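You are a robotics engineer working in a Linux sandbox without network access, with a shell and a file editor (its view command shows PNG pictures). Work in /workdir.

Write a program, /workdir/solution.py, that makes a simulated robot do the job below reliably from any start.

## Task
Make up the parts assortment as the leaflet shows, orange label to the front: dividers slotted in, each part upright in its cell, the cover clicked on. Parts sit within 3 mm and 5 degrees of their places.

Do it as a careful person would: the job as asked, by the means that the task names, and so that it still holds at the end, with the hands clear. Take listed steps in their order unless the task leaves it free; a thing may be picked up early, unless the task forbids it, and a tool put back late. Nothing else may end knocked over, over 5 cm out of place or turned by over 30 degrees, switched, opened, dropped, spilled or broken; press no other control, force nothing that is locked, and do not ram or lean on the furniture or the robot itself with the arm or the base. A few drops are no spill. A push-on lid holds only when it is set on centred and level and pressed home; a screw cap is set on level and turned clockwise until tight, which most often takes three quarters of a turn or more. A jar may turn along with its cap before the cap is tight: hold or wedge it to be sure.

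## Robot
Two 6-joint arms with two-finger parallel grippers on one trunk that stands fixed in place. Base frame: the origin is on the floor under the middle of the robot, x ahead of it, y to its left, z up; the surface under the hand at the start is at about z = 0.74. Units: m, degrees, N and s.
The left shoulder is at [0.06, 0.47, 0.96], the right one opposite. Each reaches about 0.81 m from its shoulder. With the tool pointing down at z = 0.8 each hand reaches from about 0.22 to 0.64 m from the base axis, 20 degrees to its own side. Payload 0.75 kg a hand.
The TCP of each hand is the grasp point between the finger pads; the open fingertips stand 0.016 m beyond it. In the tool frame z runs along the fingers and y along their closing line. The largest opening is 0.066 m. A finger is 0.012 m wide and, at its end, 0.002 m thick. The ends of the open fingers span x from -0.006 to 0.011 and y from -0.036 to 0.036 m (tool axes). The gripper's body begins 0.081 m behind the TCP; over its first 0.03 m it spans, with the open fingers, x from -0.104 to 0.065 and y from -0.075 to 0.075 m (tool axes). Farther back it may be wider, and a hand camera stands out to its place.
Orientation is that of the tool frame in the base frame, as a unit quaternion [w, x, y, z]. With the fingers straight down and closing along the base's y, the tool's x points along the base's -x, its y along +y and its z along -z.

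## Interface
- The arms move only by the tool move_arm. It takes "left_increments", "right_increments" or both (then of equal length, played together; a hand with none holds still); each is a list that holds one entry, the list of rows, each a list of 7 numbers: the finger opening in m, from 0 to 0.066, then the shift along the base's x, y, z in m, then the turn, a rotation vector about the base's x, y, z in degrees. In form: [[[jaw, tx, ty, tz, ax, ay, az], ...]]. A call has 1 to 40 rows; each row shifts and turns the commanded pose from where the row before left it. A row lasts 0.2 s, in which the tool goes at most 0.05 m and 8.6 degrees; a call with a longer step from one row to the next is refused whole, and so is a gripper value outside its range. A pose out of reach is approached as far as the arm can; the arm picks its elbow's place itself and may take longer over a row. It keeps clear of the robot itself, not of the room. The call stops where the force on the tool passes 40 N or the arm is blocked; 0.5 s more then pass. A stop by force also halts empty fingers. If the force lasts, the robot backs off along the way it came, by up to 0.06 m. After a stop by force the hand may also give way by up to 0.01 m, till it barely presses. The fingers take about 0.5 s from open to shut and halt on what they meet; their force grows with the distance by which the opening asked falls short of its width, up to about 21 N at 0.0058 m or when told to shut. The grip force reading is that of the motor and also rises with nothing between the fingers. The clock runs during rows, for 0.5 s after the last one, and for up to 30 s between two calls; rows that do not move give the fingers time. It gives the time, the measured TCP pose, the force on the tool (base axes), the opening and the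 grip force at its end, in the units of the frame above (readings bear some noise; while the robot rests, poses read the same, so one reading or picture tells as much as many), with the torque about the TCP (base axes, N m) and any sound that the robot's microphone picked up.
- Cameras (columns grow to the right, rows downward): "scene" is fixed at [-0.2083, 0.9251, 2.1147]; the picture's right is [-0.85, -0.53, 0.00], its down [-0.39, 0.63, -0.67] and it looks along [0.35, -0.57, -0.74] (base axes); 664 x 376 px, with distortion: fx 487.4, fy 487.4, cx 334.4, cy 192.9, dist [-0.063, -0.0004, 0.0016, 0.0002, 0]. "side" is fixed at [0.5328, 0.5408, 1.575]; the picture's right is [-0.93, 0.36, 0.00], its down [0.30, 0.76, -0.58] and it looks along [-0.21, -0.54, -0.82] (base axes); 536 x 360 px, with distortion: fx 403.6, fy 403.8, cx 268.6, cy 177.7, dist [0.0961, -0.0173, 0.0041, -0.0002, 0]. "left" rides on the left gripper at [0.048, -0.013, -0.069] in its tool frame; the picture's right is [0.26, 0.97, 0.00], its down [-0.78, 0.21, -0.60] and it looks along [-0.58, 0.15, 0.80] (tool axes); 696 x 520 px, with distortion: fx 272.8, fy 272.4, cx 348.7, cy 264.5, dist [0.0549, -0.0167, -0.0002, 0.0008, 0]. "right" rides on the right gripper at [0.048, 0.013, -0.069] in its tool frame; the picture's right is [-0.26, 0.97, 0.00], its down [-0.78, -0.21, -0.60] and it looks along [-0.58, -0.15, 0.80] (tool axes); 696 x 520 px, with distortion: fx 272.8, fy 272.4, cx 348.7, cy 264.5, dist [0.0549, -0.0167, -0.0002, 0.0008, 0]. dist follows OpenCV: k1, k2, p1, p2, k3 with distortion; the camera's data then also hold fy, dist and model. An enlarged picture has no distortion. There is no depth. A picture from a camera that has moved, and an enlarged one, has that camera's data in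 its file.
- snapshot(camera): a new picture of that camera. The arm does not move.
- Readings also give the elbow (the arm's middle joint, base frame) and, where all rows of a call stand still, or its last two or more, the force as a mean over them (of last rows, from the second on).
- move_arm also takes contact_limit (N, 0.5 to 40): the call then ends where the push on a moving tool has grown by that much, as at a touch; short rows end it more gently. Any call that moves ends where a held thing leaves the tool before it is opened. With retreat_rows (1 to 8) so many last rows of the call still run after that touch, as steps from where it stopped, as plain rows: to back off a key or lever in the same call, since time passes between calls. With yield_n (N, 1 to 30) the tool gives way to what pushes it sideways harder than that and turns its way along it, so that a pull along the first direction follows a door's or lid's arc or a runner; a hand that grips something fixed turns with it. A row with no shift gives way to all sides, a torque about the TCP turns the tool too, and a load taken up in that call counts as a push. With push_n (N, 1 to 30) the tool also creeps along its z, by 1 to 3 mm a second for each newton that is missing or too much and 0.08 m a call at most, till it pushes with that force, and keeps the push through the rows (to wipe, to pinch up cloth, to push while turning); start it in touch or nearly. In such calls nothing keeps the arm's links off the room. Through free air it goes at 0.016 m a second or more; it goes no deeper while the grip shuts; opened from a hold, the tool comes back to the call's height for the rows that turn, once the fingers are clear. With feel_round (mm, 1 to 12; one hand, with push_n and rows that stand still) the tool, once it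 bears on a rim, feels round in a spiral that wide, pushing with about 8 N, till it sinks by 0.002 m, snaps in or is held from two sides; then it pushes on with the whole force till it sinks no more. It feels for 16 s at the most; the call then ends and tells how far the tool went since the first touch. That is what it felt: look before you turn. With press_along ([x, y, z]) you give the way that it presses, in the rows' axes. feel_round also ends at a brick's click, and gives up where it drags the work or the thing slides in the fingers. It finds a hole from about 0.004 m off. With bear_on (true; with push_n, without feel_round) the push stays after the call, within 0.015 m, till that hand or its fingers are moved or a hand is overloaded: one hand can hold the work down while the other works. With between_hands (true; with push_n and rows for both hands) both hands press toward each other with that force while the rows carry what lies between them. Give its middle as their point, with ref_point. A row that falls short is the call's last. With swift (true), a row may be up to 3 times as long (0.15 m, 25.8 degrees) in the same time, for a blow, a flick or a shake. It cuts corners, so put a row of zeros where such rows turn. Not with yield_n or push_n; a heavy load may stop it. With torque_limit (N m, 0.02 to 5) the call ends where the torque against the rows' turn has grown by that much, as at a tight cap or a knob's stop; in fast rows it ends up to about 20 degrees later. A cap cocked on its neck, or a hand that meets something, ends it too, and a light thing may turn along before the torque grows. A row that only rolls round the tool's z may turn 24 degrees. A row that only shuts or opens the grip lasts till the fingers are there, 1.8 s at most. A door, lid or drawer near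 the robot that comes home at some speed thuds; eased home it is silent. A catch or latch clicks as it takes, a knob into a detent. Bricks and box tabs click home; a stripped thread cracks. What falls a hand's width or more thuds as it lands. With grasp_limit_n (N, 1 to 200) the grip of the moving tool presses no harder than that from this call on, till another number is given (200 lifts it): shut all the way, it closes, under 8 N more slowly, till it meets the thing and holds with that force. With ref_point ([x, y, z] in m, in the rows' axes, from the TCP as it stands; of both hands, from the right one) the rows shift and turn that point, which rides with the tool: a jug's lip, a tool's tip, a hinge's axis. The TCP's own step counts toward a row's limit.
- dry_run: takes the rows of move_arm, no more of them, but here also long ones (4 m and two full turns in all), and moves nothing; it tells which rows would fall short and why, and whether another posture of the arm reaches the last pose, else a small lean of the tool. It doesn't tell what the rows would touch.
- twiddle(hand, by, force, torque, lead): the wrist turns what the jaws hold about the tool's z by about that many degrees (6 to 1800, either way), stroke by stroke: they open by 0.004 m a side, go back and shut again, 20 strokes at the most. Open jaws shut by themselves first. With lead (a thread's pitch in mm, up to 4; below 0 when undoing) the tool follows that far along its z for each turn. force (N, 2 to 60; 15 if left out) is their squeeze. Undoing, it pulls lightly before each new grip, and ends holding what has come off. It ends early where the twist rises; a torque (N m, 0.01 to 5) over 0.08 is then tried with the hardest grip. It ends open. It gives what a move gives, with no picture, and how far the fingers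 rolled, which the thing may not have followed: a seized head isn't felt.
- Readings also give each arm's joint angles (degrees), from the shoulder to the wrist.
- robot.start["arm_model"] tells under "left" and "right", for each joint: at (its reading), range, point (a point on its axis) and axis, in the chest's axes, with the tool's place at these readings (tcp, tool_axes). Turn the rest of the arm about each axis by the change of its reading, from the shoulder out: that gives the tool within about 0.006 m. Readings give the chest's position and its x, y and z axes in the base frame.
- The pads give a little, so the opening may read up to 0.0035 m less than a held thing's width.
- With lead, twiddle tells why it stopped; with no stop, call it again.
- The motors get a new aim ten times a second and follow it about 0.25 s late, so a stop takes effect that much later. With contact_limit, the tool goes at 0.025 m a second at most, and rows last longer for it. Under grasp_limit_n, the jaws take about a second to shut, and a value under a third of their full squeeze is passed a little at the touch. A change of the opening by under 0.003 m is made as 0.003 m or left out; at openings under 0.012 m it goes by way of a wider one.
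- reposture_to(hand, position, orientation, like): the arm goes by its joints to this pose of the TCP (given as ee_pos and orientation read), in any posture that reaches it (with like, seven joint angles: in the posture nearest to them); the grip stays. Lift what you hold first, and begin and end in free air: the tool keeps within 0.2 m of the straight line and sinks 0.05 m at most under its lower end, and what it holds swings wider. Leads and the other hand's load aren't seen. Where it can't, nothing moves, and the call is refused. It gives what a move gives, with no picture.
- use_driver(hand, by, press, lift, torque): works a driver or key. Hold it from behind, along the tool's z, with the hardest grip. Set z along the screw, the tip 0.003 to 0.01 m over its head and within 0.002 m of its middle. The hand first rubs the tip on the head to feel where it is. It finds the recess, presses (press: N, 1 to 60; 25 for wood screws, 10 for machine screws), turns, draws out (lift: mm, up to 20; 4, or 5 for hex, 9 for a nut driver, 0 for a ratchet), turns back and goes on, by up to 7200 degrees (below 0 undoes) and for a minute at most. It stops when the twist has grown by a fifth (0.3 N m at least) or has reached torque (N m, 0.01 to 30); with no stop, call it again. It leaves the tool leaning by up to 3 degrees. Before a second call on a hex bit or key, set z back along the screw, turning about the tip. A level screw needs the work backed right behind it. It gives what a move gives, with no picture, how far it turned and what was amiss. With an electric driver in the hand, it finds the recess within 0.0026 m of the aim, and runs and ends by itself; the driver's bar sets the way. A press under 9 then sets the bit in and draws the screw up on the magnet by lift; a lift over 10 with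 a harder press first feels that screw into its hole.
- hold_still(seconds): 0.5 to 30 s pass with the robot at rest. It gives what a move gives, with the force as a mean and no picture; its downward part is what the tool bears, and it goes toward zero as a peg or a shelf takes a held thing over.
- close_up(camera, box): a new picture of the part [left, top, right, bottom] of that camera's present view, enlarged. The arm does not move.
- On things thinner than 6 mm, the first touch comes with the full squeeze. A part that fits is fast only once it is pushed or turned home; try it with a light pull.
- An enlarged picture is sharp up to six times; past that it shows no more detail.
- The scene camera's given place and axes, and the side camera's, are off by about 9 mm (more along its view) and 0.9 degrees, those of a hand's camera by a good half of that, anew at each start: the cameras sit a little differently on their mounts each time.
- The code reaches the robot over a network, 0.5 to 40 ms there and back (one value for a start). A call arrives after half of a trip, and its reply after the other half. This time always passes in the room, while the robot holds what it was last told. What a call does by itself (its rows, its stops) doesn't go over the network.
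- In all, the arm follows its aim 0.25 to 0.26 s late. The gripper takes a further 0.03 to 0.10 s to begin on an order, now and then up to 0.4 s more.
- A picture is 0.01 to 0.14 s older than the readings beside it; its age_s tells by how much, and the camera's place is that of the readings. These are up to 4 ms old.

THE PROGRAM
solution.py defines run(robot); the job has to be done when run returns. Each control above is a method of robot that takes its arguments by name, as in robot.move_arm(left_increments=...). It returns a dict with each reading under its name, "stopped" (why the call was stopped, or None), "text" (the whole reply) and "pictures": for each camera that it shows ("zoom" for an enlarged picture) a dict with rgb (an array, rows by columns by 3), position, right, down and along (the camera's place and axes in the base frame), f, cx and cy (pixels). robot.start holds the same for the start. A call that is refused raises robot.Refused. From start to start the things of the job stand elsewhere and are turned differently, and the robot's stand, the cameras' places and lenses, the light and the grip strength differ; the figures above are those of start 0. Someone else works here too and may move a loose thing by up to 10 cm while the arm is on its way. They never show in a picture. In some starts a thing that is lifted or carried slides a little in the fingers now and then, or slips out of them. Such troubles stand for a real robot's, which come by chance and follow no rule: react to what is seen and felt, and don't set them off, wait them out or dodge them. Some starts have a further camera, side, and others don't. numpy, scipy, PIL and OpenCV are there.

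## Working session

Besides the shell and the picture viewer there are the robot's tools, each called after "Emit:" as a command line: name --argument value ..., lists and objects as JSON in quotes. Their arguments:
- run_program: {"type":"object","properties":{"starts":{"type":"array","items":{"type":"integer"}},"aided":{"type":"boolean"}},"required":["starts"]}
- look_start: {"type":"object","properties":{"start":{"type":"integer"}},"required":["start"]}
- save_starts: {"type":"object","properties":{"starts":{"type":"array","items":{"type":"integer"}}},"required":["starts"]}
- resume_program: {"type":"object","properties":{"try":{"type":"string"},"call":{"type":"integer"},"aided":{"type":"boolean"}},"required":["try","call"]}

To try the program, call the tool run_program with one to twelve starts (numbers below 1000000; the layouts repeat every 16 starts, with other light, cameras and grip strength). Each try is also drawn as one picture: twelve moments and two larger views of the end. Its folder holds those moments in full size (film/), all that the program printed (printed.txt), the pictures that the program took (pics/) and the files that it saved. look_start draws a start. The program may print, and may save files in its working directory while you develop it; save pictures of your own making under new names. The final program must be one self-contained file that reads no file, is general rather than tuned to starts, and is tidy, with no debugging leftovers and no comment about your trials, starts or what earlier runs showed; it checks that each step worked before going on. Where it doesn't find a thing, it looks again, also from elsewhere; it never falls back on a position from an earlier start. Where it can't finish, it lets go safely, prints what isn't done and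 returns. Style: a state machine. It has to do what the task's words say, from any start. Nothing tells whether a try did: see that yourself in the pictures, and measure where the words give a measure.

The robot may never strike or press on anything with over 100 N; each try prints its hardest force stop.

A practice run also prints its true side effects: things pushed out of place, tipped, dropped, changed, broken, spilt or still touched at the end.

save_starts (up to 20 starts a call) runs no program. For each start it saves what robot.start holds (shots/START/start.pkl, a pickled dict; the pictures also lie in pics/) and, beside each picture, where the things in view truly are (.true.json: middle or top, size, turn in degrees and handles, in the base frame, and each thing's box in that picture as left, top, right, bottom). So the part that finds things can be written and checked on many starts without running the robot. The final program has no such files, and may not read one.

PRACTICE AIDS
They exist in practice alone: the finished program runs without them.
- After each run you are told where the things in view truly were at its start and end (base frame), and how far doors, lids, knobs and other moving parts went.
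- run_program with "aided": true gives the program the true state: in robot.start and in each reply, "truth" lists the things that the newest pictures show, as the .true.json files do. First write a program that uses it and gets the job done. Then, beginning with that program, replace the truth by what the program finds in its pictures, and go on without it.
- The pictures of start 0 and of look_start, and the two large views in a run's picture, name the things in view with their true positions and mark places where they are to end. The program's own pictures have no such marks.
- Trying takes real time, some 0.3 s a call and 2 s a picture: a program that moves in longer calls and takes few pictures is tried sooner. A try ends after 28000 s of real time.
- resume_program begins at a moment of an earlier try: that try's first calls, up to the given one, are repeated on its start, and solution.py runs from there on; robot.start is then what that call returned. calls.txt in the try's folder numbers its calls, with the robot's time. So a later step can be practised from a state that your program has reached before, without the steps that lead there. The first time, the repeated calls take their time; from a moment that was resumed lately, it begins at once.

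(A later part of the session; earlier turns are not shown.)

```bash
cd /workdir; cat src/10_geometry.py src/20_models.py
```

```text
"""Makes up the parts assortment: case, dividers, nine parts, cover.

Every thing is modelled as a few coloured convex solids. The hand cameras measure poses by fitting the
edges of these models, which also corrects the arms' own readings. A state machine works through the
leaflet's steps and looks at the result of each one before it goes on.
Units are metres and degrees; the solids are written in millimetres.
"""
import collections
import functools
import itertools

import cv2
import numpy as np
from scipy import ndimage
from scipy.linalg import block_diag
from scipy.spatial import ConvexHull, cKDTree
from scipy.spatial.transform import Rotation

TABLE_Z = 0.74
UP = np.array([0.0, 0.0, 1.0])


# ---------------------------------------------------------------------------------------------- poses

def pose(position=(0, 0, 0), rotation=None):
    T = np.eye(4)
    T[:3, 3] = position
    if rotation is not None:
        T[:3, :3] = rotation
    return T


def turn(axis, degrees):
    """Rotation matrix about the axis 0, 1 or 2."""
    c, s = np.cos(np.radians(degrees)), np.sin(np.radians(degrees))
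    i, j = (axis + 1) % 3, (axis + 2) % 3
    R = np.eye(3)
    R[i, i], R[i, j], R[j, i], R[j, j] = c, -s, s, c
    return R


def tool_axes(yaw, pitch):
    """Fingers down, leaning by pitch so that they point towards the direction yaw."""
    return turn(2, yaw) @ turn(1, 180 - pitch)


def inverse(T):
    return pose(-T[:3, :3].T @ T[:3, 3], T[:3, :3].T)


def apply(T, points):
    return np.asarray(points) @ T[:3, :3].T + T[:3, 3]


def rotation_vector(R):
    return Rotation.from_matrix(R).as_rotvec(degrees=True)


def rotation_matrix(vector):
    return Rotation.from_rotvec(vector, degrees=True).as_matrix()


def wrap(angle, period=360.0):
    return (angle + period / 2) % period - period / 2


def yaw_of(T):
    return np.degrees(np.arctan2(T[1, 0] - T[0, 1], T[0, 0] + T[1, 1]))


def tilt_of(T):
    return np.degrees(np.arccos(np.clip(T[2, 2], -1, 1)))


def standing(x, y, yaw=0.0, z=TABLE_Z):
    return pose((x, y, z), turn(2, yaw))


def resting(shape, rotation, x, y, floor=TABLE_Z):
    """The pose of the turned shape with its middle over x and y and its lowest point on the floor."""
    middle = rotation @ shape.middle
    return pose((x - middle[0], y - middle[1], floor - np.min(shape.points @ rotation[2])), rotation)


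def shifted(T, offset):
    return pose(offset) @ T


def lifted(T, height):
    return shifted(T, height * UP)


def moved(T, twist):
    """T shifted by twist[:3] and turned about its own origin by twist[3:] (radians), in outer axes."""
    return pose(T[:3, 3] + twist[:3], rotation_matrix(np.degrees(twist[3:])) @ T[:3, :3])


def twist_between(A, B):
    return np.r_[B[:3, 3] - A[:3, 3], np.radians(rotation_vector(B[:3, :3] @ A[:3, :3].T))]


def blend(A, B, share):
    return moved(A, share * twist_between(A, B))


def spread(shift=0.0, tilt=0.0, slide=0.0, spin=0.0):
    """Covariance of a twist: shift (m) and tilt (degrees) on all axes, more slide and spin on the table."""
    flat, about_z = np.hypot(shift, slide), np.hypot(tilt, spin)
    return np.diag(np.r_[flat, flat, shift, np.radians([tilt, tilt, about_z])] ** 2)


def spread_in(T, shifts, turns):
    """Covariance of a twist with these deviations along and about the axes of T."""
    axes = block_diag(T[:3, :3], T[:3, :3])
    return axes @ np.diag(np.r_[shifts, np.radians(turns)] ** 2) @ axes.T


def distance(A, B):
    """How far two poses are apart, seen from above."""
    return np.linalg.norm(A[:2, 3] - B[:2, 3])


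def near(across, upward, lever=0.0):
    """A test of whether a twist is small; its turn about z counts as a shift at the end of the lever."""
    return lambda miss: np.linalg.norm(miss[:2]) + lever * abs(miss[5]) < across and abs(miss[2]) < upward


def unit(v):
    return v / np.maximum(np.linalg.norm(v, axis=-1, keepdims=True), 1e-12)


# --------------------------------------------------------------------------------------------- solids

def block(x0, x1, y0, y1, z0, z1):
    return np.array(list(itertools.product((x0, x1), (y0, y1), (z0, z1))), float)


def prism(outline, half_thickness):
    """An outline in x and z, drawn out along y."""
    return np.array([(x, y, z) for x, z in outline for y in (-half_thickness, half_thickness)], float)


def lathe(*profile, sides=24, at=(0, 0)):
    """A convex solid of revolution through the (radius, height) pairs."""
    a = np.arange(sides) * 2 * np.pi / sides
    return np.array([(at[0] + r * np.cos(t), at[1] + r * np.sin(t), z) for r, z in profile for t in a])


def disc(radius, z0, z1, **options):
    return lathe((radius, z0), (radius, z1), **options)


def capped(radius, z0, z1, rounding):
    """A cylinder whose upper edge is rounded."""
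    arc = np.radians([0, 30, 60, 90])
    return lathe((radius, z0), *zip(radius - rounding * (1 - np.cos(arc)), z1 - rounding * (1 - np.sin(arc))))


def bar(x, y, z0, z1, rounding):
    """A block of half sizes x and y whose upright and upper edges are rounded."""
    corner = capped(rounding, z0, z1, rounding)[::2]
    corner = corner[(corner[:, :2] > -1e-9).all(axis=1)] + (x - rounding, y - rounding, 0)
    return np.unique(np.concatenate([corner * (i, j, 1) for i in (-1, 1) for j in (-1, 1)]).round(6), axis=0)


class Shape:
    """Coloured convex solids, with their faces and edges.

    Any face of a shiny shape may be the brighter one. The first `clear` solids show no edges.
    """

    def __init__(self, solids, shiny=False, clear=0):
        points, planes, edges, faces, self.first, self.solid = [], [], [], [], [], []
        for number, (corners, _) in enumerate(solids):
            hull = ConvexHull(corners)
            same = np.abs(hull.equations[:, None] - hull.equations).max(axis=2) < 1e-5
            kept, face = np.unique(same.argmax(axis=1), return_inverse=True)
            for i, triangle in enumerate(hull.simplices):
                for k, j in enumerate(hull.neighbors[i]):
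                    if i < j and face[i] != face[j] and number >= clear:
                        edges.append(np.delete(triangle, k) + len(points))
                        faces.append((face[i] + len(planes), face[j] + len(planes)))
            self.first.append(len(planes))
            self.solid += [number] * len(kept)
            planes += list(hull.equations[kept])
            points += list(corners)
        self.points = np.array(points) / 1000
        self.normals, self.offsets = np.array(planes)[:, :3], np.array(planes)[:, 3] / 1000
        self.edges, self.faces, self.solid = np.array(edges), np.array(faces), np.array(self.solid)
        self.crease = np.sum(self.normals[self.faces[:, 0]] * self.normals[self.faces[:, 1]], axis=1) < 0.8
        self.colours = np.array([colour for _, colour in solids], float)
        self.shiny = shiny
        self.low, self.high = self.points.min(axis=0), self.points.max(axis=0)
        self.middle = (self.low + self.high) / 2
        self.radius = np.linalg.norm(self.points - self.middle, axis=1).max()

    def cast(self, origin, rays):
        """Distance to the first face that each unit ray meets (inf for none), and that face."""
        depth, face = np.full(len(rays), np.inf), np.zeros(len(rays), int)
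        towards = self.middle - origin
        near = np.flatnonzero(towards @ towards - (rays @ towards) ** 2 < self.radius ** 2)
        if len(near):
            slope = (rays[near] @ self.normals.T).astype(np.float32)
            slope[slope == 0] = 1e-9
            t = -(self.normals @ origin + self.offsets).astype(np.float32) / slope
            entries = np.where(slope < 0, t, -np.inf)
            enter = np.maximum.reduceat(entries, self.first, axis=1)
            leave = np.minimum.reduceat(np.where(slope > 0, t, np.inf), self.first, axis=1)
            enter[(enter > leave) | (enter < 0)] = np.inf
            depth[near] = enter.min(axis=1)
            face[near] = np.where(self.solid == enter.argmin(axis=1)[:, None], entries, -np.inf).argmax(axis=1)
        return depth, face

    def from_above(self, rotation, step, margin=0.0):
        """A grid round the turned shape's middle: its uppermost points (NaN beside the shape) and their colours."""
        middle = rotation @ self.middle
        reach = np.abs(self.points @ rotation.T - middle).max(axis=0) + margin
        axes = [step * np.arange(-int(r / step), int(r / step) + 1) for r in reach[:2]]
        grid, eye = middle + np.stack(np.meshgrid(*axes, 0, indexing="ij"), axis=-1)[:, :, 0], middle + 10 * UP
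        rays = unit(grid - eye).reshape(-1, 3)
        depth, face = self.cast(eye @ rotation, rays @ rotation)
        points = eye + np.where(np.isfinite(depth), depth, np.nan)[:, None] * rays
        return points.reshape(grid.shape), self.colours[self.solid[face]].reshape(grid.shape)

    def cloud(self):
        """Points on the edges and upper faces, for collision tests."""
        start, end = self.points[self.edges].transpose(1, 0, 2)
        counts = (np.linalg.norm(end - start, axis=1) / 0.003).astype(int) + 2
        top = self.from_above(np.eye(3), 0.005)[0]
        points = np.concatenate([np.linspace(*line) for line in zip(start, end, counts)] + [top[np.isfinite(top[..., 0])]])
        return points[np.unique(np.rint(points / 0.003), axis=0, return_index=True)[1]]

    def clearance(self, points):
        """A lower bound of each point's distance from the solids, below zero inside."""
        return np.maximum.reduceat(points @ self.normals.T + self.offsets, self.first, axis=1).min(axis=1)

    def edge_points(self, eye, spacing):
        """Points and directions along the creases and outlines that face the eye, and which are on creases."""
        front = (self.normals @ eye + self.offsets > 0)[self.faces]
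        shown = np.flatnonzero((front[:, 0] != front[:, 1]) | (self.crease & front[:, 0]))
        start, end = self.points[self.edges[shown]].transpose(1, 0, 2)
        lengths = np.linalg.norm(end - start, axis=1)
        ends = np.cumsum(lengths)
        marks = np.arange(spacing / 2, ends[-1], spacing)
        which = np.searchsorted(ends, marks)
        along = unit(end - start)[which]
        return end[which] - (ends[which] - marks)[:, None] * along, along, self.crease[shown[which]]


# --------------------------------------------------------------------------------------------- things

TABLE_BLUE, CEILING = (100, 130, 170), (160, 145, 125)
MIRROR = (170, 225, 300)  # polished metal that mirrors the table
GREY, WHITE, STEEL, DARK, BLACK = (190, 192, 192), (225, 230, 235), (205, 210, 215), (60, 60, 58), (38, 38, 40)
ORANGE, WOOD = (220, 120, 50), (195, 170, 118)
FLOOR, LEDGE, RIM = 0.004, 0.014, 0.024
PAD = np.array([0.002, 0.0, 0.008])  # where the fingers grip, in the tool frame
INNER, WALL, OUTER, SLOT = (81.0, 75.0), (83.6, 77.6), (88.4, 82.4), (27.5, 25.5)


def case_solids():
    """The long axis is x, and the label is on the side that faces -y."""
    solids = [block(-INNER[0], INNER[0], -INNER[1], INNER[1], 2.5, 4)]
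    rib = [(1.8, 4), (1.8, 21), (3.3, 24), (5, 24), (5, 4)]
    for quarter in range(4):
        a, b = quarter % 2, 1 - quarter % 2
        pieces = [block(-OUTER[a], OUTER[a], WALL[b], OUTER[b], 2.5, 14), block(-WALL[a], WALL[a], INNER[b], WALL[b], 2.5, 24)]
        for slot, side in itertools.product((-SLOT[a], SLOT[a]), (-1, 1)):
            pieces.append(prism([(slot + side * x, z) for x, z in rib], 1.5) + (0, INNER[b] - 1.5, 0))
        solids += [piece @ turn(2, 90 * quarter).T for piece in pieces]
    return [(solid, GREY) for solid in solids]


def divider_solids(white):
    """White dividers are notched from above, orange ones from below."""
    end, a, b = INNER[not white] - 0.5, SLOT[not white] - 1.9, SLOT[not white] + 1.9
    mouth, neck, back = (20, 18, 0) if white else (0, 2, 20)
    middle = [(side * x, z) for side in (-1, 1) for x, z in ((a, back), (a, neck), (a - 1.3, mouth))]
    bridge = [(a, back), (b, back), (b, 10), (a, 10)]
    wing = [(b, back), (b, neck), (b + 1.3, mouth), (end - 2, 20), (end, 18), (end, 2), (end - 2, 0)]
    outlines = [middle] + [[(side * x, z) for x, z in outline] for outline in (bridge, wing) for side in (-1, 1)]
    return [(prism(outline, 1.6), WHITE if white else ORANGE) for outline in outlines]


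def capacitor_solids(body, seal, height):
    terminals = [(disc(2.8, height + z0, height + z1, sides=10, at=(x, 0)), colour)
                 for x in (-7, 7) for z0, z1, colour in ((0, 3.2, (110, 110, 100)), (3.2, 3.7, STEEL))]
    return body + [(disc(seal, height - 1, height + 0.2), DARK)] + terminals


def heat_sink_solids():
    fins = [(block(x - 0.93, x + 0.93, -18, 18, z0, z1), colour) for x in np.linspace(-17.1, 17.1, 7)
            for z0, z1, colour in ((4.6, 34.8, (126, 88, 34)), (34.8, 35, (205, 170, 48)))]
    return [(block(-18, 18, -18, 18, 0, 4.6), (120, 85, 25))] + fins


def cover_solids():
    """The clear hood, in the colour that it gives to the table, and the handle."""
    handle = bar(35, 7.05, 51, 71, 2.9)
    return [(block(-87.5, 87.5, -81.5, 81.5, 0, 51), (117, 133, 155)),
            (handle[handle[:, 2] < 69.6], (150, 160, 175)), (handle[handle[:, 2] > 69.4], (186, 194, 200))]


def finger_solids(opening):
    """Both fingers in the tool frame."""
    tip, root = block(-2.7, 7.2, 0.2, 1.9, 16.3, 16.3), block(-27.2, 22.7, 6.6, 28.8, -55, -55)
    finger, knuckle = np.concatenate([tip[::2], root[::2]]), block(0, 26, 5, 27.5, -61, -43.5)
    return [((solid + (0, 500 * opening, 0)) * (1, side, 1), (5, 5, 5)) for solid in (finger, knuckle) for side in (1, -1)]


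@functools.lru_cache(maxsize=64)
def gripper_shape(opening):
    """The fingers, the camera and the gripper's body in the tool frame."""
    housing = [block(-32, 26, -75, 75, -81, -55), block(36, 65, -26, 26, -81, -57), block(-110, 65, -75, 75, -160, -81)]
    return Shape(finger_solids(opening) + [(solid, BLACK) for solid in housing])


def placed_solids(solids, T):
    return [(corners @ T[:3, :3].T + 1000 * T[:3, 3], colour) for corners, colour in solids]


def grips_for(holds, pitches):
    """Tool poses for the holds, the widths there and what they cost. Flat grips may stop short, to reach farther."""
    grips = [(pose(np.divide(point, 1000), tool_axes(yaw + flip, pitch)) @ pose(-PAD - short * UP), width / 1000,
              (pitch / 30) ** 2 + abs(skew) / 3 + 500 * short)
             for point, yaw, width, skew in holds for flip in (0, 180) for pitch in pitches
             for short in ((0, 0.005) if 45 < pitch < 60 and width > 20 else (0,))]
    return [np.array(column) for column in zip(*grips)] or ((), (), ())


class Thing:
    """A thing of the job: how it looks, how it is gripped, where it belongs and what is known of it.

    `period` is the turn that leaves it looking the same (0: any). Each of the `holds` is a point for the pads,
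    the direction of the tool, the width there and how askew that is. `seat` is its pose in the case. `T` is its
    pose as last seen, and `base` is the case or the stand if it rests on one of them. The first `clear` solids
    hide nothing.
    """

    def __init__(self, name, kind, solids, period, holds=(), seat=None, clear=0, shiny=False):
        self.name, self.kind, self.solids, self.period, self.seat = name, kind, solids, period, seat
        self.shape = Shape(solids, shiny, clear)
        self.opaque = Shape(solids[clear:]) if clear else self.shape
        self.turns = np.array([standing(0, 0, yaw, 0) for yaw in range(0, 360, period or 15)])
        self.grips, self.widths, self.costs = grips_for(holds, range(0, 57, 7))
        self.all_round = grips_for([hold for hold in holds if not hold[3]], range(-126, 127, 7))[:2]
        self.T, self.base, self.found, self.seated = standing(0, 0), None, False, False
        self.upset = False  # whether it has fallen, and is not yet seen upright again
        self.faint = False  # whether it has proved hard to see, so that less of its outline will do
        self.placing, self.tries, self.shifts = None, 0, 0  # the plan that set it into the case; grips and corrections so far

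    @property
    def middle(self):
        return apply(self.T, self.shape.middle)

    def attitudes(self, tilt):
        """Rotations that tilt the thing by so much, in all directions and about all its sides."""
        rolls = range(0, self.period or 1, 90 if tilt == 90 else 45 if tilt % 180 else 30)
        headings = range(0, 360 if tilt % 180 else 1, 30)
        return [turn(2, heading) @ turn(1, tilt) @ turn(2, roll) for heading in headings for roll in rolls]

    def grips_at(self, T):
        """The grips for the thing at this pose, the widths there and what they cost."""
        if tilt_of(T) < 8 or self.kind != "part":
            return self.grips, self.widths, self.costs
        grips, widths = self.all_round
        slope, rise = np.degrees(np.arcsin((T @ grips)[:, 2, 1:3].T.clip(-1, 1)))
        keep = (rise < -33) & (np.abs(slope) < 25)
        costs = (((rise + 90) / 45) ** 2 + (slope / 10) ** 2)[keep]
        return [np.concatenate(column) for column in zip(*(
            (grips[keep] @ pose(-short * UP), widths[keep], costs + 500 * short) for short in (0, 0.006, 0.012)))]

    def rests(self, spot, lying):
        """The poses in which the thing may rest on a spot of the table."""
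        return [resting(self.shape, rotation, *spot, TABLE_Z) for rotation in self.attitudes(90 * lying)]


def part(name, column, row, height, widths, solids, period=0, shiny=False):
    """Columns count from the left and rows from the back, with the label at the front."""
    seat = standing((column - 1) * SLOT[0] / 500, (1 - row) * SLOT[1] / 500, z=FLOOR)
    if np.isscalar(widths):
        holds = [((0, 0, height), yaw, widths, 0) for yaw in range(0, 180, 15)]
    else:
        holds = [((0, 0, height), yaw + skew, width + abs(skew) / 3, skew) for yaw, width in widths.items() for skew in range(-36, 37, 12)]
    return Thing(name, "part", solids, period, holds, seat, shiny=shiny)


def divider(white, side):
    seat = standing(0, side * SLOT[1] / 1000, 0, FLOOR) if white else standing(side * SLOT[0] / 1000, 0, 90, FLOOR)
    return Thing("white divider" if white else "orange divider", "divider", divider_solids(white), 180, [((0, 0, 18), 0, 3, 0)], seat)


def empty_case():
    holds = [((x, side * (INNER[1] + 1.3), 22.5), 0, 2.5, 0) for x in (-55, 0, 55) for side in (-1, 1)]
    holds += [((side * (INNER[0] + 1.3), y, 22.5), 90, 2.5, 0) for y in (-51, 0, 51) for side in (-1, 1)]
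    case = Thing("case", "case", case_solids(), 180, holds)
    case.opaque = Shape(case.solids[1:])  # the floor must not hide the feet of what stands on it
    return case


def leaflet():
    """The things that go into the case, in the leaflet's order."""
    dividers = [divider(white, side) for white in (True, False) for side in (1, -1)]
    parts = [
        part("yellow transformer", 2, 0, 31, {0: 36, 90: 41}, period=180, solids=[
            (bar(13.9, 18, 1.8, 36.6, 2), (250, 225, 70)), (block(-20.5, 20.5, -7.9, 7.9, 0, 35.7), (80, 100, 130)),
            (block(-20.5, 20.5, -7.9, 7.9, 35.7, 36), (127, 128, 130))]),
        part("red spool", 1, 0, 30, 38, [
            (disc(19, 0, 3.1), BLACK), (disc(17.2, 3.1, 32.9), (235, 42, 42)), (disc(19, 32.9, 36), (218, 55, 50)),
            (disc(5, 35, 36.2, sides=16), DARK)]),
        part("silver capacitor", 0, 0, 33, 35, period=180, solids=capacitor_solids(
            [(disc(17.5, 0, 42.4), MIRROR), (capped(17.5, 42.3, 43.9, 1.5), STEEL)], 14.7, 43.9)),
        part("pink capacitor", 2, 1, 29, 33, period=180, solids=capacitor_solids(
            [(capped(16.6, 0, 38.3, 1.5), (235, 105, 165))], 13.5, 38.3)),
        part("copper choke", 1, 1, 26, 34, [
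            (disc(17.5, 0, 4.5), DARK), (disc(16.85, 4.5, 33.4), (134, 76, 44)), (disc(16.85, 33.4, 33.7), (200, 110, 42)),
            (disc(9.9, 33.7, 36.3), (102, 102, 102))]),
        part("green lamp", 0, 1, 28, 34, [
            (disc(16.1, 0, 19.8), BLACK), (disc(17.25, 19.8, 23.8), MIRROR), (disc(17.25, 23.8, 24.1), STEEL),
            (capped(16.1, 24.1, 42.3, 5.7), (40, 198, 75))]),
        part("gold heat sink", 0, 2, 30.5, {0: 36, 90: 36}, heat_sink_solids(), period=180, shiny=True),
        part("cream rheostat", 1, 2, 24, 38, [
            (capped(19.15, 0, 30, 1.6), (235, 224, 186)), (disc(5.3, 30, 35.8), (205, 170, 60)),
            (disc(2.9, 35.8, 45.6, sides=12), (190, 190, 190))]),
        part("black knob", 2, 2, 26, 31, [
            (lathe((20.1, 0), (20.1, 1.7), (19.1, 3), (15.7, 6)), BLACK), (capped(15.7, 1.7, 33.8, 1), BLACK),
            (disc(11.2, 33, 34.1), (172, 168, 160))])]
    cover = Thing("cover", "cover", cover_solids(), 180, [((0, 0, 63.5), 0, 14, 0)], standing(0, 0, z=LEDGE),
                  clear=1, shiny=True)
    return dividers + parts + [cover]


GROOVES = [standing(0, y, z=0.004) for y in (-0.0495, -0.0165, 0.0165, 0.0495)]
STAND = [(block(-45.1, 45.1, -62.1, 62.1, 0, 11), WOOD)]
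LABEL = Shape([(block(-48, 48, -OUTER[1] - 0.2, -OUTER[1], 3.5, 13), ORANGE)])
CASE = Shape(case_solids())
DECK = Shape([(block(-200, 168, -600, 600, 770, 836), DARK)])  # the plate on which the arms stand
```

```bash
cd /workdir; cat src/30_vision.py src/35_search.py
```

```text
# --------------------------------------------------------------------------------------------- vision

def opponent(rgb):
    """Log brightness and two log colour ratios: differences of these ignore exposure and colour cast."""
    mix = np.float32([[0.25, 0.25, 0.25], [0.7, 0, -0.7], [-0.5, 1, -0.5]])
    return np.log(np.asarray(rgb, np.float32) + 20) @ mix.T


def trace(bodies, eye, rays):
    """Depth, expected colour and body number (-1: the table) along rays from the eye."""
    depth = np.where(rays[:, 2] < -1e-3, (TABLE_Z - eye[2]) / np.minimum(rays[:, 2], -1e-3), 9.0)
    colour, owner = np.tile(np.float64(TABLE_BLUE), (len(rays), 1)), np.full(len(rays), -1)
    for number, (shape, T) in enumerate(bodies):
        reach, face = shape.cast(apply(inverse(T), eye), rays @ T[:3, :3])
        hit = reach < np.where(owner < 0, np.inf, depth)
        normals, paint = shape.normals[face[hit]] @ T[:3, :3].T, shape.colours[shape.solid[face[hit]]]
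        mirrored = rays[hit, 2] - 2 * np.sum(rays[hit] * normals, axis=1) * normals[:, 2]
        paint = np.where(((paint == MIRROR).all(axis=1) & (mirrored > 0))[:, None], CEILING, paint)
        depth[hit], owner[hit] = reach[hit], number
        colour[hit] = paint * (0.5 + 0.5 * np.clip(normals[:, 2:], 0, 1))
    return depth, colour, owner


class View:
    """A picture without distortion and the pose of its camera (x right, y down, z along)."""

    def __init__(self, picture, camera=None):
        self.focal = np.array([picture["f"], picture.get("fy", picture["f"])], float)
        self.centre = np.array([picture["cx"], picture["cy"]], float)
        self.rgb, self.border = np.ascontiguousarray(picture["rgb"]), 4
        if picture.get("dist") is not None:
            K = np.array([[self.focal[0], 0, self.centre[0]], [0, self.focal[1], self.centre[1]], [0, 0, 1]])
            maps = cv2.initUndistortRectifyMap(K, np.array(picture["dist"], float), None, K, self.rgb.shape[1::-1], cv2.CV_32FC1)
            self.rgb = cv2.remap(self.rgb, *maps, cv2.INTER_LINEAR, borderMode=cv2.BORDER_REPLICATE)
            self.border = 16
        axes = np.array([picture["right"], picture["down"], picture["along"]], float).T
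        self.camera = pose(picture["position"], Rotation.from_matrix(axes).as_matrix()) if camera is None else camera
        self.size = np.array(self.rgb.shape[1::-1])
        self.tones = opponent(cv2.GaussianBlur(self.rgb.astype(np.float32), (0, 0), 0.8))

    def tints(self):
        """The tones as they would be if the table had its usual colour."""
        tones = self.tones[::4, ::4].reshape(-1, 3)
        table = tones[(tones[:, 1] < -0.12) & (tones[:, 0] > 3) & (np.abs(tones[:, 2]) < 0.3)]
        return self.tones - (np.median(table, axis=0) - opponent(TABLE_BLUE) if len(table) > 200 else 0)

    def hidden(self):
        """A mask of what the fingers hide."""
        mask, (shape, tool) = np.zeros(self.size[::-1], np.uint8), self.fingers
        for corners in apply(tool, shape.points).reshape(-1, 8, 3):
            cv2.fillConvexPoly(mask, cv2.convexHull(np.clip(self.pixels(corners), -3e4, 3e4).astype(np.int32)), 255)
        return cv2.dilate(mask, np.ones((7, 7)))

    @property
    def eye(self):
        return self.camera[:3, 3]

    def pixels(self, points):
        local = apply(inverse(self.camera), points)
        return local[..., :2] / np.maximum(local[..., 2:], 1e-4) * self.focal + self.centre

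    def rays(self, pixels):
        flat = (np.asarray(pixels, float) - self.centre) / self.focal
        return unit(np.concatenate([flat, np.ones_like(flat[..., :1])], axis=-1) @ self.camera[:3, :3].T)

    def on_plane(self, pixels, z):
        rays = self.rays(pixels)
        return self.eye + rays * (z - self.eye[2]) / np.minimum(rays[..., 2:], -1e-3)

    def shows(self, pixels):
        return np.all((pixels >= self.border) & (pixels < self.size - self.border), axis=-1)

    def sample(self, pixels, image=None):
        """Interpolated values at an array (rows, columns, 2) of pixels."""
        image = self.tones if image is None else image
        return cv2.remap(image, pixels.astype(np.float32), None, cv2.INTER_LINEAR, borderMode=cv2.BORDER_REPLICATE)


class Outline:
    """The edges of a shape that a view should show, with the colour step expected across each."""

    def __init__(self, view, shape, T, others, count):
        eye = apply(inverse(T), view.eye)
        scale = view.focal[0] / np.linalg.norm(eye - shape.middle)
        local, along, crease = shape.edge_points(eye, 5 / scale)
        points = apply(T, local)
        pixels = view.pixels(points)
        index = np.flatnonzero(view.shows(pixels))
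        index = index[np.linspace(0, len(index) - 1, min(len(index), 3 * count)).astype(int)]
        points, pixels = points[index], pixels[index]
        tangent = unit(view.pixels(points + 1e-4 * along[index] @ T[:3, :3].T) - pixels)
        normal = tangent[:, ::-1] * (1, -1)
        rays = view.rays(np.concatenate([pixels + 0.7 * normal, pixels - 0.7 * normal]))
        depth, colour, owner = (a.reshape(2, len(index), *a.shape[1:])
                                for a in trace([(shape, T)] + others, view.eye, rays))
        step = opponent(colour[0]) - opponent(colour[1])
        reach = np.linalg.norm(points - view.eye, axis=1)
        front = np.where(depth[0] < depth[1], owner[0], owner[1])
        slack = np.where(crease[index], 0.0006, 0.006) + 3 / scale
        keep = (np.abs(depth - reach).min(axis=0) < slack) & (depth.min(axis=0) > reach - slack) & (front <= 0)
        keep &= np.linalg.norm(step, axis=1) > 0.12
        step[:, 0] -= np.clip(0.85 * step[:, 0], -0.35, 0.35)  # shadows make small steps in brightness unsure
        two_way = shape.shiny & (owner == 0).all(axis=0)
        step[two_way] = (1, 0, 0)
        self.view, self.T, self.two_way = view, T, two_way[keep]
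        self.points, self.pixels, self.normal, self.step = points[keep], pixels[keep], normal[keep], unit(step[keep])

    def jacobian(self):
        """Pixels that each point moves across its edge for a unit twist of the shape."""
        axes = self.view.camera[:3, :3]
        local = (self.points - self.view.eye) @ axes
        gain = self.normal * self.view.focal / local[:, 2:]
        push = np.c_[gain, -np.sum(gain * local[:, :2], axis=1) / local[:, 2]] @ axes.T
        return np.c_[push, np.cross(self.points - self.T[:3, 3], push)]

    def candidates(self, reach):
        """Offsets and strengths of the best matching edges within reach pixels of each point."""
        offsets = np.arange(-reach - 2, reach + 3)
        line = self.pixels[:, None] + offsets[:, None] * self.normal[:, None]
        aside = 1.5 * (self.normal[:, ::-1] * (1, -1))[:, None]
        profile = sum(self.view.sample(line + k * aside) for k in (-1, 0, 1)) / 3
        slope = (profile[:, 2:] - profile[:, :-2]) / 2
        match = np.einsum("ijk,ik->ij", slope, self.step)
        match[self.two_way] = np.abs(match[self.two_way])
        left, middle, right = match[:, :-2], match[:, 1:-1], match[:, 2:]
        likeness = middle / (np.linalg.norm(slope[:, 1:-1], axis=2) + 1e-6)
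        strength = np.tanh((middle / 0.03) ** 2) * np.clip(2 * likeness, 0, 1) * (middle > left) * (middle >= right)
        place = offsets[2:-2] + np.clip(0.5 * (left - right) / np.minimum(left - 2 * middle + right, -1e-9), -1, 1)
        best = np.argsort(-strength * (1 + 0.2 * np.tanh(middle / 0.1)), axis=1)[:, :2 + reach // 12]
        return np.take_along_axis(place, best, 1), np.take_along_axis(strength, best, 1)

    def best_shifts(self, reach, most):
        """The shifts in the picture, within reach pixels, at which the outline as a whole matches best."""
        stride = max(2.0, reach / 22)
        smooth = cv2.GaussianBlur(self.view.tones, (0, 0), 0.8 * stride)
        slopes = np.dstack([np.gradient(smooth, axis=1), np.gradient(smooth, axis=0)]) * stride
        steps = np.arange(-reach, reach + 1e-6, stride)
        shifts = np.stack(np.meshgrid(steps, steps), axis=-1)
        few = slice(None, None, max(1, len(self.pixels) // 150))
        where = np.rint(self.pixels[few, None] + shifts.reshape(-1, 2)).astype(int)
        inside = self.view.shows(where)
        where *= inside[..., None]
        wanted = (self.normal[few, :, None] * self.step[few, None]).reshape(-1, 6).astype(np.float32)
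        match = np.einsum("ijk,ik->ij", slopes[where[..., 1], where[..., 0]], wanted)
        match[self.two_way[few]] = np.abs(match[self.two_way[few]])
        score = (np.tanh(match / 0.08) * inside).mean(axis=0).reshape(shifts.shape[:2])
        peaks = score == ndimage.maximum_filter(score, 5)
        order = np.argsort(-score[peaks])[:most]
        return shifts[peaks][order][score[peaks][order] >= 0.6 * score.max()]


class Fit:
    """The pose of a shape that best explains the edges in views taken from one place.

    The guess may be wrong by a twist of covariance `spread`. `score` is the share of the expected edges
    that were found, `weight` the inverse covariance of the measured pose.
    """

    def __init__(self, views, shape, guess, spread, others=(), enough=0.85):
        self.views, self.shape, self.guess, self.others = views, shape, guess, list(others)
        self.root = np.linalg.cholesky(spread + 1e-10 * np.eye(6))
        self.random = np.random.default_rng(0)
        self.T, self.score, self.weight, self.points = guess, 0.0, np.zeros((6, 6)), 0
        starts = self.starts(spread)
        for start, reach in starts + [(None, 22), (None, 14)] * bool(starts):
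            T, score, weight, points = self.refine(self.T if start is None else start, reach)
            if score > self.score:
                self.T, self.score, self.weight, self.points = T, score, weight, points
            if score > enough:
                break

    def starts(self, spread):
        """Poses to refine, with how many pixels their edges may be off: the guess, shifted to its best matches."""
        outline = Outline(self.views[0], self.shape, self.guess, self.others, 200)
        if len(outline.points) < 15:
            return []
        view, middle, J = outline.view, outline.points.mean(axis=0), outline.jacobian()
        motion = np.c_[np.eye(3), -np.cross(np.eye(3), middle - self.guess[:3, 3])]
        gain = (view.pixels(middle + 1e-4 * np.eye(3)) - view.pixels(middle)).T / 1e-4 @ motion
        scatter = gain @ spread @ gain.T
        far = min(2.5 * np.sqrt(np.linalg.eigvalsh(scatter)[-1]), 0.45 * view.size[1])
        follow = spread @ gain.T @ np.linalg.inv(scatter + np.eye(2))
        rest = spread if far < 12 else spread - follow @ gain @ spread
        reach = int(np.clip(3.5 * np.sqrt(np.sum(J @ rest * J) / len(J)), 10, 48))
        if far < 12:
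            return [(self.guess, reach)]
        starts = []
        for shift in outline.best_shifts(far, 3):
            T = self.guess
            for _ in range(3):
                seen = view.pixels(apply(T @ inverse(self.guess), middle)) - view.pixels(middle)
                T = moved(T, follow @ (shift - seen))
            starts.append((T, reach))
        return starts

    def refine(self, T, reach):
        for stage in [r for r in (reach, reach * 2 // 3, reach // 3) if r > 7] + [7, 4]:
            outlines = [Outline(view, self.shape, T, self.others, 200 if stage > 7 else 500) for view in self.views]
            outlines = [outline for outline in outlines if len(outline.points)]
            if sum(len(outline.points) for outline in outlines) < 15:
                return T, 0.0, None, 0
            jacobian = np.concatenate([outline.jacobian() for outline in outlines])
            place, strength = map(np.concatenate, zip(*(outline.candidates(stage) for outline in outlines)))
            twist, found = self.align(T, jacobian, place, strength, stage)
            T = moved(T, twist)
        return T, found.mean(), min(1.0, 60 / len(found)) * (jacobian.T * found) @ jacobian, len(found)

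    def align(self, T, jacobian, place, strength, reach):
        """The twist that puts most points on a candidate edge, annealed from many random beginnings."""
        J, tries = jacobian @ self.root, 1 if reach <= 4 else 2 * reach
        so_far = np.linalg.solve(self.root, twist_between(self.guess, T))
        scatter = np.linalg.inv(J.T @ J / len(J) / (0.25 * reach) ** 2 + np.eye(6))
        u = self.random.standard_normal((tries, 6)) @ np.linalg.cholesky(scatter).T
        u[0] = 0
        finest = max(0.8, reach / 20)
        products = (J[:, :, None] * J[:, None]).reshape(-1, 36)
        for width in np.geomspace(0.3 * reach, finest, 8):
            miss = (place - (u @ J.T)[..., None]).astype(np.float32)
            pull = strength * np.exp(-0.5 * (miss / np.float32(width)) ** 2)
            pull *= strength.max(axis=1)[:, None] / (pull.sum(axis=2, keepdims=True) + 0.1)
            trust = min(1.0, 60 / len(J)) / max(width / 2, 1.0) ** 2
            normal = trust * (pull.sum(axis=2) @ products).reshape(-1, 6, 6) + np.eye(6)
            u = u + np.linalg.solve(normal, (trust * (pull * miss).sum(axis=2) @ J - u - so_far)[..., None])[..., 0]
        found = (strength * np.exp(-0.5 * ((place - (u @ J.T)[..., None]) / (2 * finest)) ** 2)).max(axis=2)
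        best = np.argmax(found.mean(axis=1) - 0.004 * np.sum((u + so_far) ** 2, axis=1))
        return self.root @ u[best], found[best]


def likeness(seen, wanted):
    """How well tones match, from 0 to 1. Hue counts most, as shadow and glare change brightness and saturation."""
    miss, vivid = seen - wanted, np.linalg.norm(wanted[..., 1:], axis=-1)
    paler = np.sum(miss[..., 1:] * unit(wanted[..., 1:]), axis=-1) ** 2
    hue = np.sum(miss[..., 1:] ** 2, axis=-1) - paler
    return np.exp(-0.5 * (miss[..., 0] ** 2 / 0.4 ** 2 + paler / (0.15 + 0.4 * vivid) ** 2 + hue / (0.15 + 0.05 * vivid) ** 2))


def shaded_likeness(seen, wanted):
    """How well tones match, if they may lie in deep shadow."""
    return np.maximum(likeness(seen, wanted), likeness(seen + (0.6, 0, 0), wanted))


def blueness(tones):
    """How much tones look like the table's, in light or in shadow."""
    return np.clip(-tones[..., 1] / 0.15 - 0.3, 0, 1) * np.clip(2 - np.abs(tones[..., 2]) / 0.15, 0, 1)


def haziness(tones, _):
    """How much tones look like the table's, seen through the cover."""
    return np.clip(2 - np.abs(tones[..., 1] + 0.175) / 0.055, 0, 1)


def colour_match(view, shape, T, others=(), judge=likeness):
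    """The share of the shape's visible surface that has the expected colour, and the share that is visible."""
    corners = np.clip(view.pixels(apply(T, shape.points)), -view.size / 2, 1.5 * view.size)
    pixels = np.stack(np.meshgrid(*np.linspace(corners.min(axis=0), corners.max(axis=0), 40).T), axis=-1)
    rays = view.rays(pixels.reshape(-1, 2))
    whole = np.isfinite(shape.cast(apply(inverse(T), view.eye), rays @ T[:3, :3])[0])
    _, colour, owner = trace([(shape, T), *others], view.eye, rays)
    seen = (owner == 0) & view.shows(pixels).ravel()
    if not seen.any():
        return 0.0, 0.0
    match = judge(view.sample(pixels, view.tints).reshape(-1, 3)[seen], opponent(colour[seen]))
    glaring = view.sample(pixels, view.rgb).reshape(-1, 3)[seen].min(axis=1) > 235
    match[glaring & (colour[seen].min(axis=1) > 150)] = 0.9
    return match.mean(), seen.sum() / max(whole.sum(), 1)


def suggestions(view, shape, attitudes, area, most=3):
    """Where in the area (x0, x1, y0, y1) the shape's colours are seen with the table round them.

    The attitudes are the poses to try. Returns pairs of a score and a pose, the best first.
    """
    step = 0.003 if shape.radius < 0.06 else 0.005
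    xy = np.stack(np.meshgrid(np.arange(*area[:2], step), np.arange(*area[2:], step), indexing="ij"), axis=-1)

    @functools.cache
    def plan(height):
        """The picture's tones as seen from above on a plane at this height, and where they are known."""
        pixels = view.pixels(np.dstack([xy, np.full(xy.shape[:2], height)]))
        return view.sample(pixels, view.tints), view.shows(pixels) & (view.sample(pixels, view.hidden) == 0)

    @functools.cache
    def matches(height, colour=None):
        """A map of how well the picture matches a colour, or else the table."""
        tones, shown = plan(height)
        return np.where(shown, likeness(tones, opponent(colour)) if colour else blueness(tones), 0.25).astype(np.float32)

    def mean_over(mask, image):
        return cv2.filter2D(image, -1, np.float32(mask / mask.sum()), borderType=cv2.BORDER_CONSTANT)

    found = []
    for attitude in attitudes:
        points, colours = shape.from_above(attitude[:3, :3], step, margin=0.014)
        on = np.isfinite(points[..., 2])
        height, gap = round(attitude[2, 3] + np.median(points[on, 2]), 3), ndimage.distance_transform_edt(~on) * step
        patches = [(on & (colours == colour).all(axis=2), tuple(colour)) for colour in np.unique(colours[on], axis=0)]
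        logs = [np.log(0.05 + mean_over(mask, matches(height, colour))) for mask, colour in patches]
        ring, usual = (gap > 0.004) & (gap < 0.013), opponent(colours[on]).mean(axis=0) - opponent(TABLE_BLUE)
        contrast = (mean_over(on, plan(height)[0]) - mean_over(ring, plan(height)[0])) @ usual / (usual @ usual)
        score = np.exp(np.average(logs, axis=0, weights=[mask.sum() for mask, _ in patches]))
        score *= (0.3 + 0.7 * mean_over(ring, matches(height))) * np.clip(0.45 + 1.5 * contrast, 0, 1)
        peaks = np.argwhere((score == ndimage.maximum_filter(score, 9)) & (score > 0.25))
        middle = apply(attitude, shape.middle)[:2]
        found += [(score[i, j], shifted(attitude, np.r_[xy[i, j] - middle, 0])) for i, j in peaks]
    best = []
    for score, T in sorted(found, key=lambda pair: -pair[0]):
        if len(best) < most and all(np.linalg.norm(apply(T, shape.middle) - apply(B, shape.middle)) > 0.03 for _, B in best):
            best.append((score, T))
    return best
```

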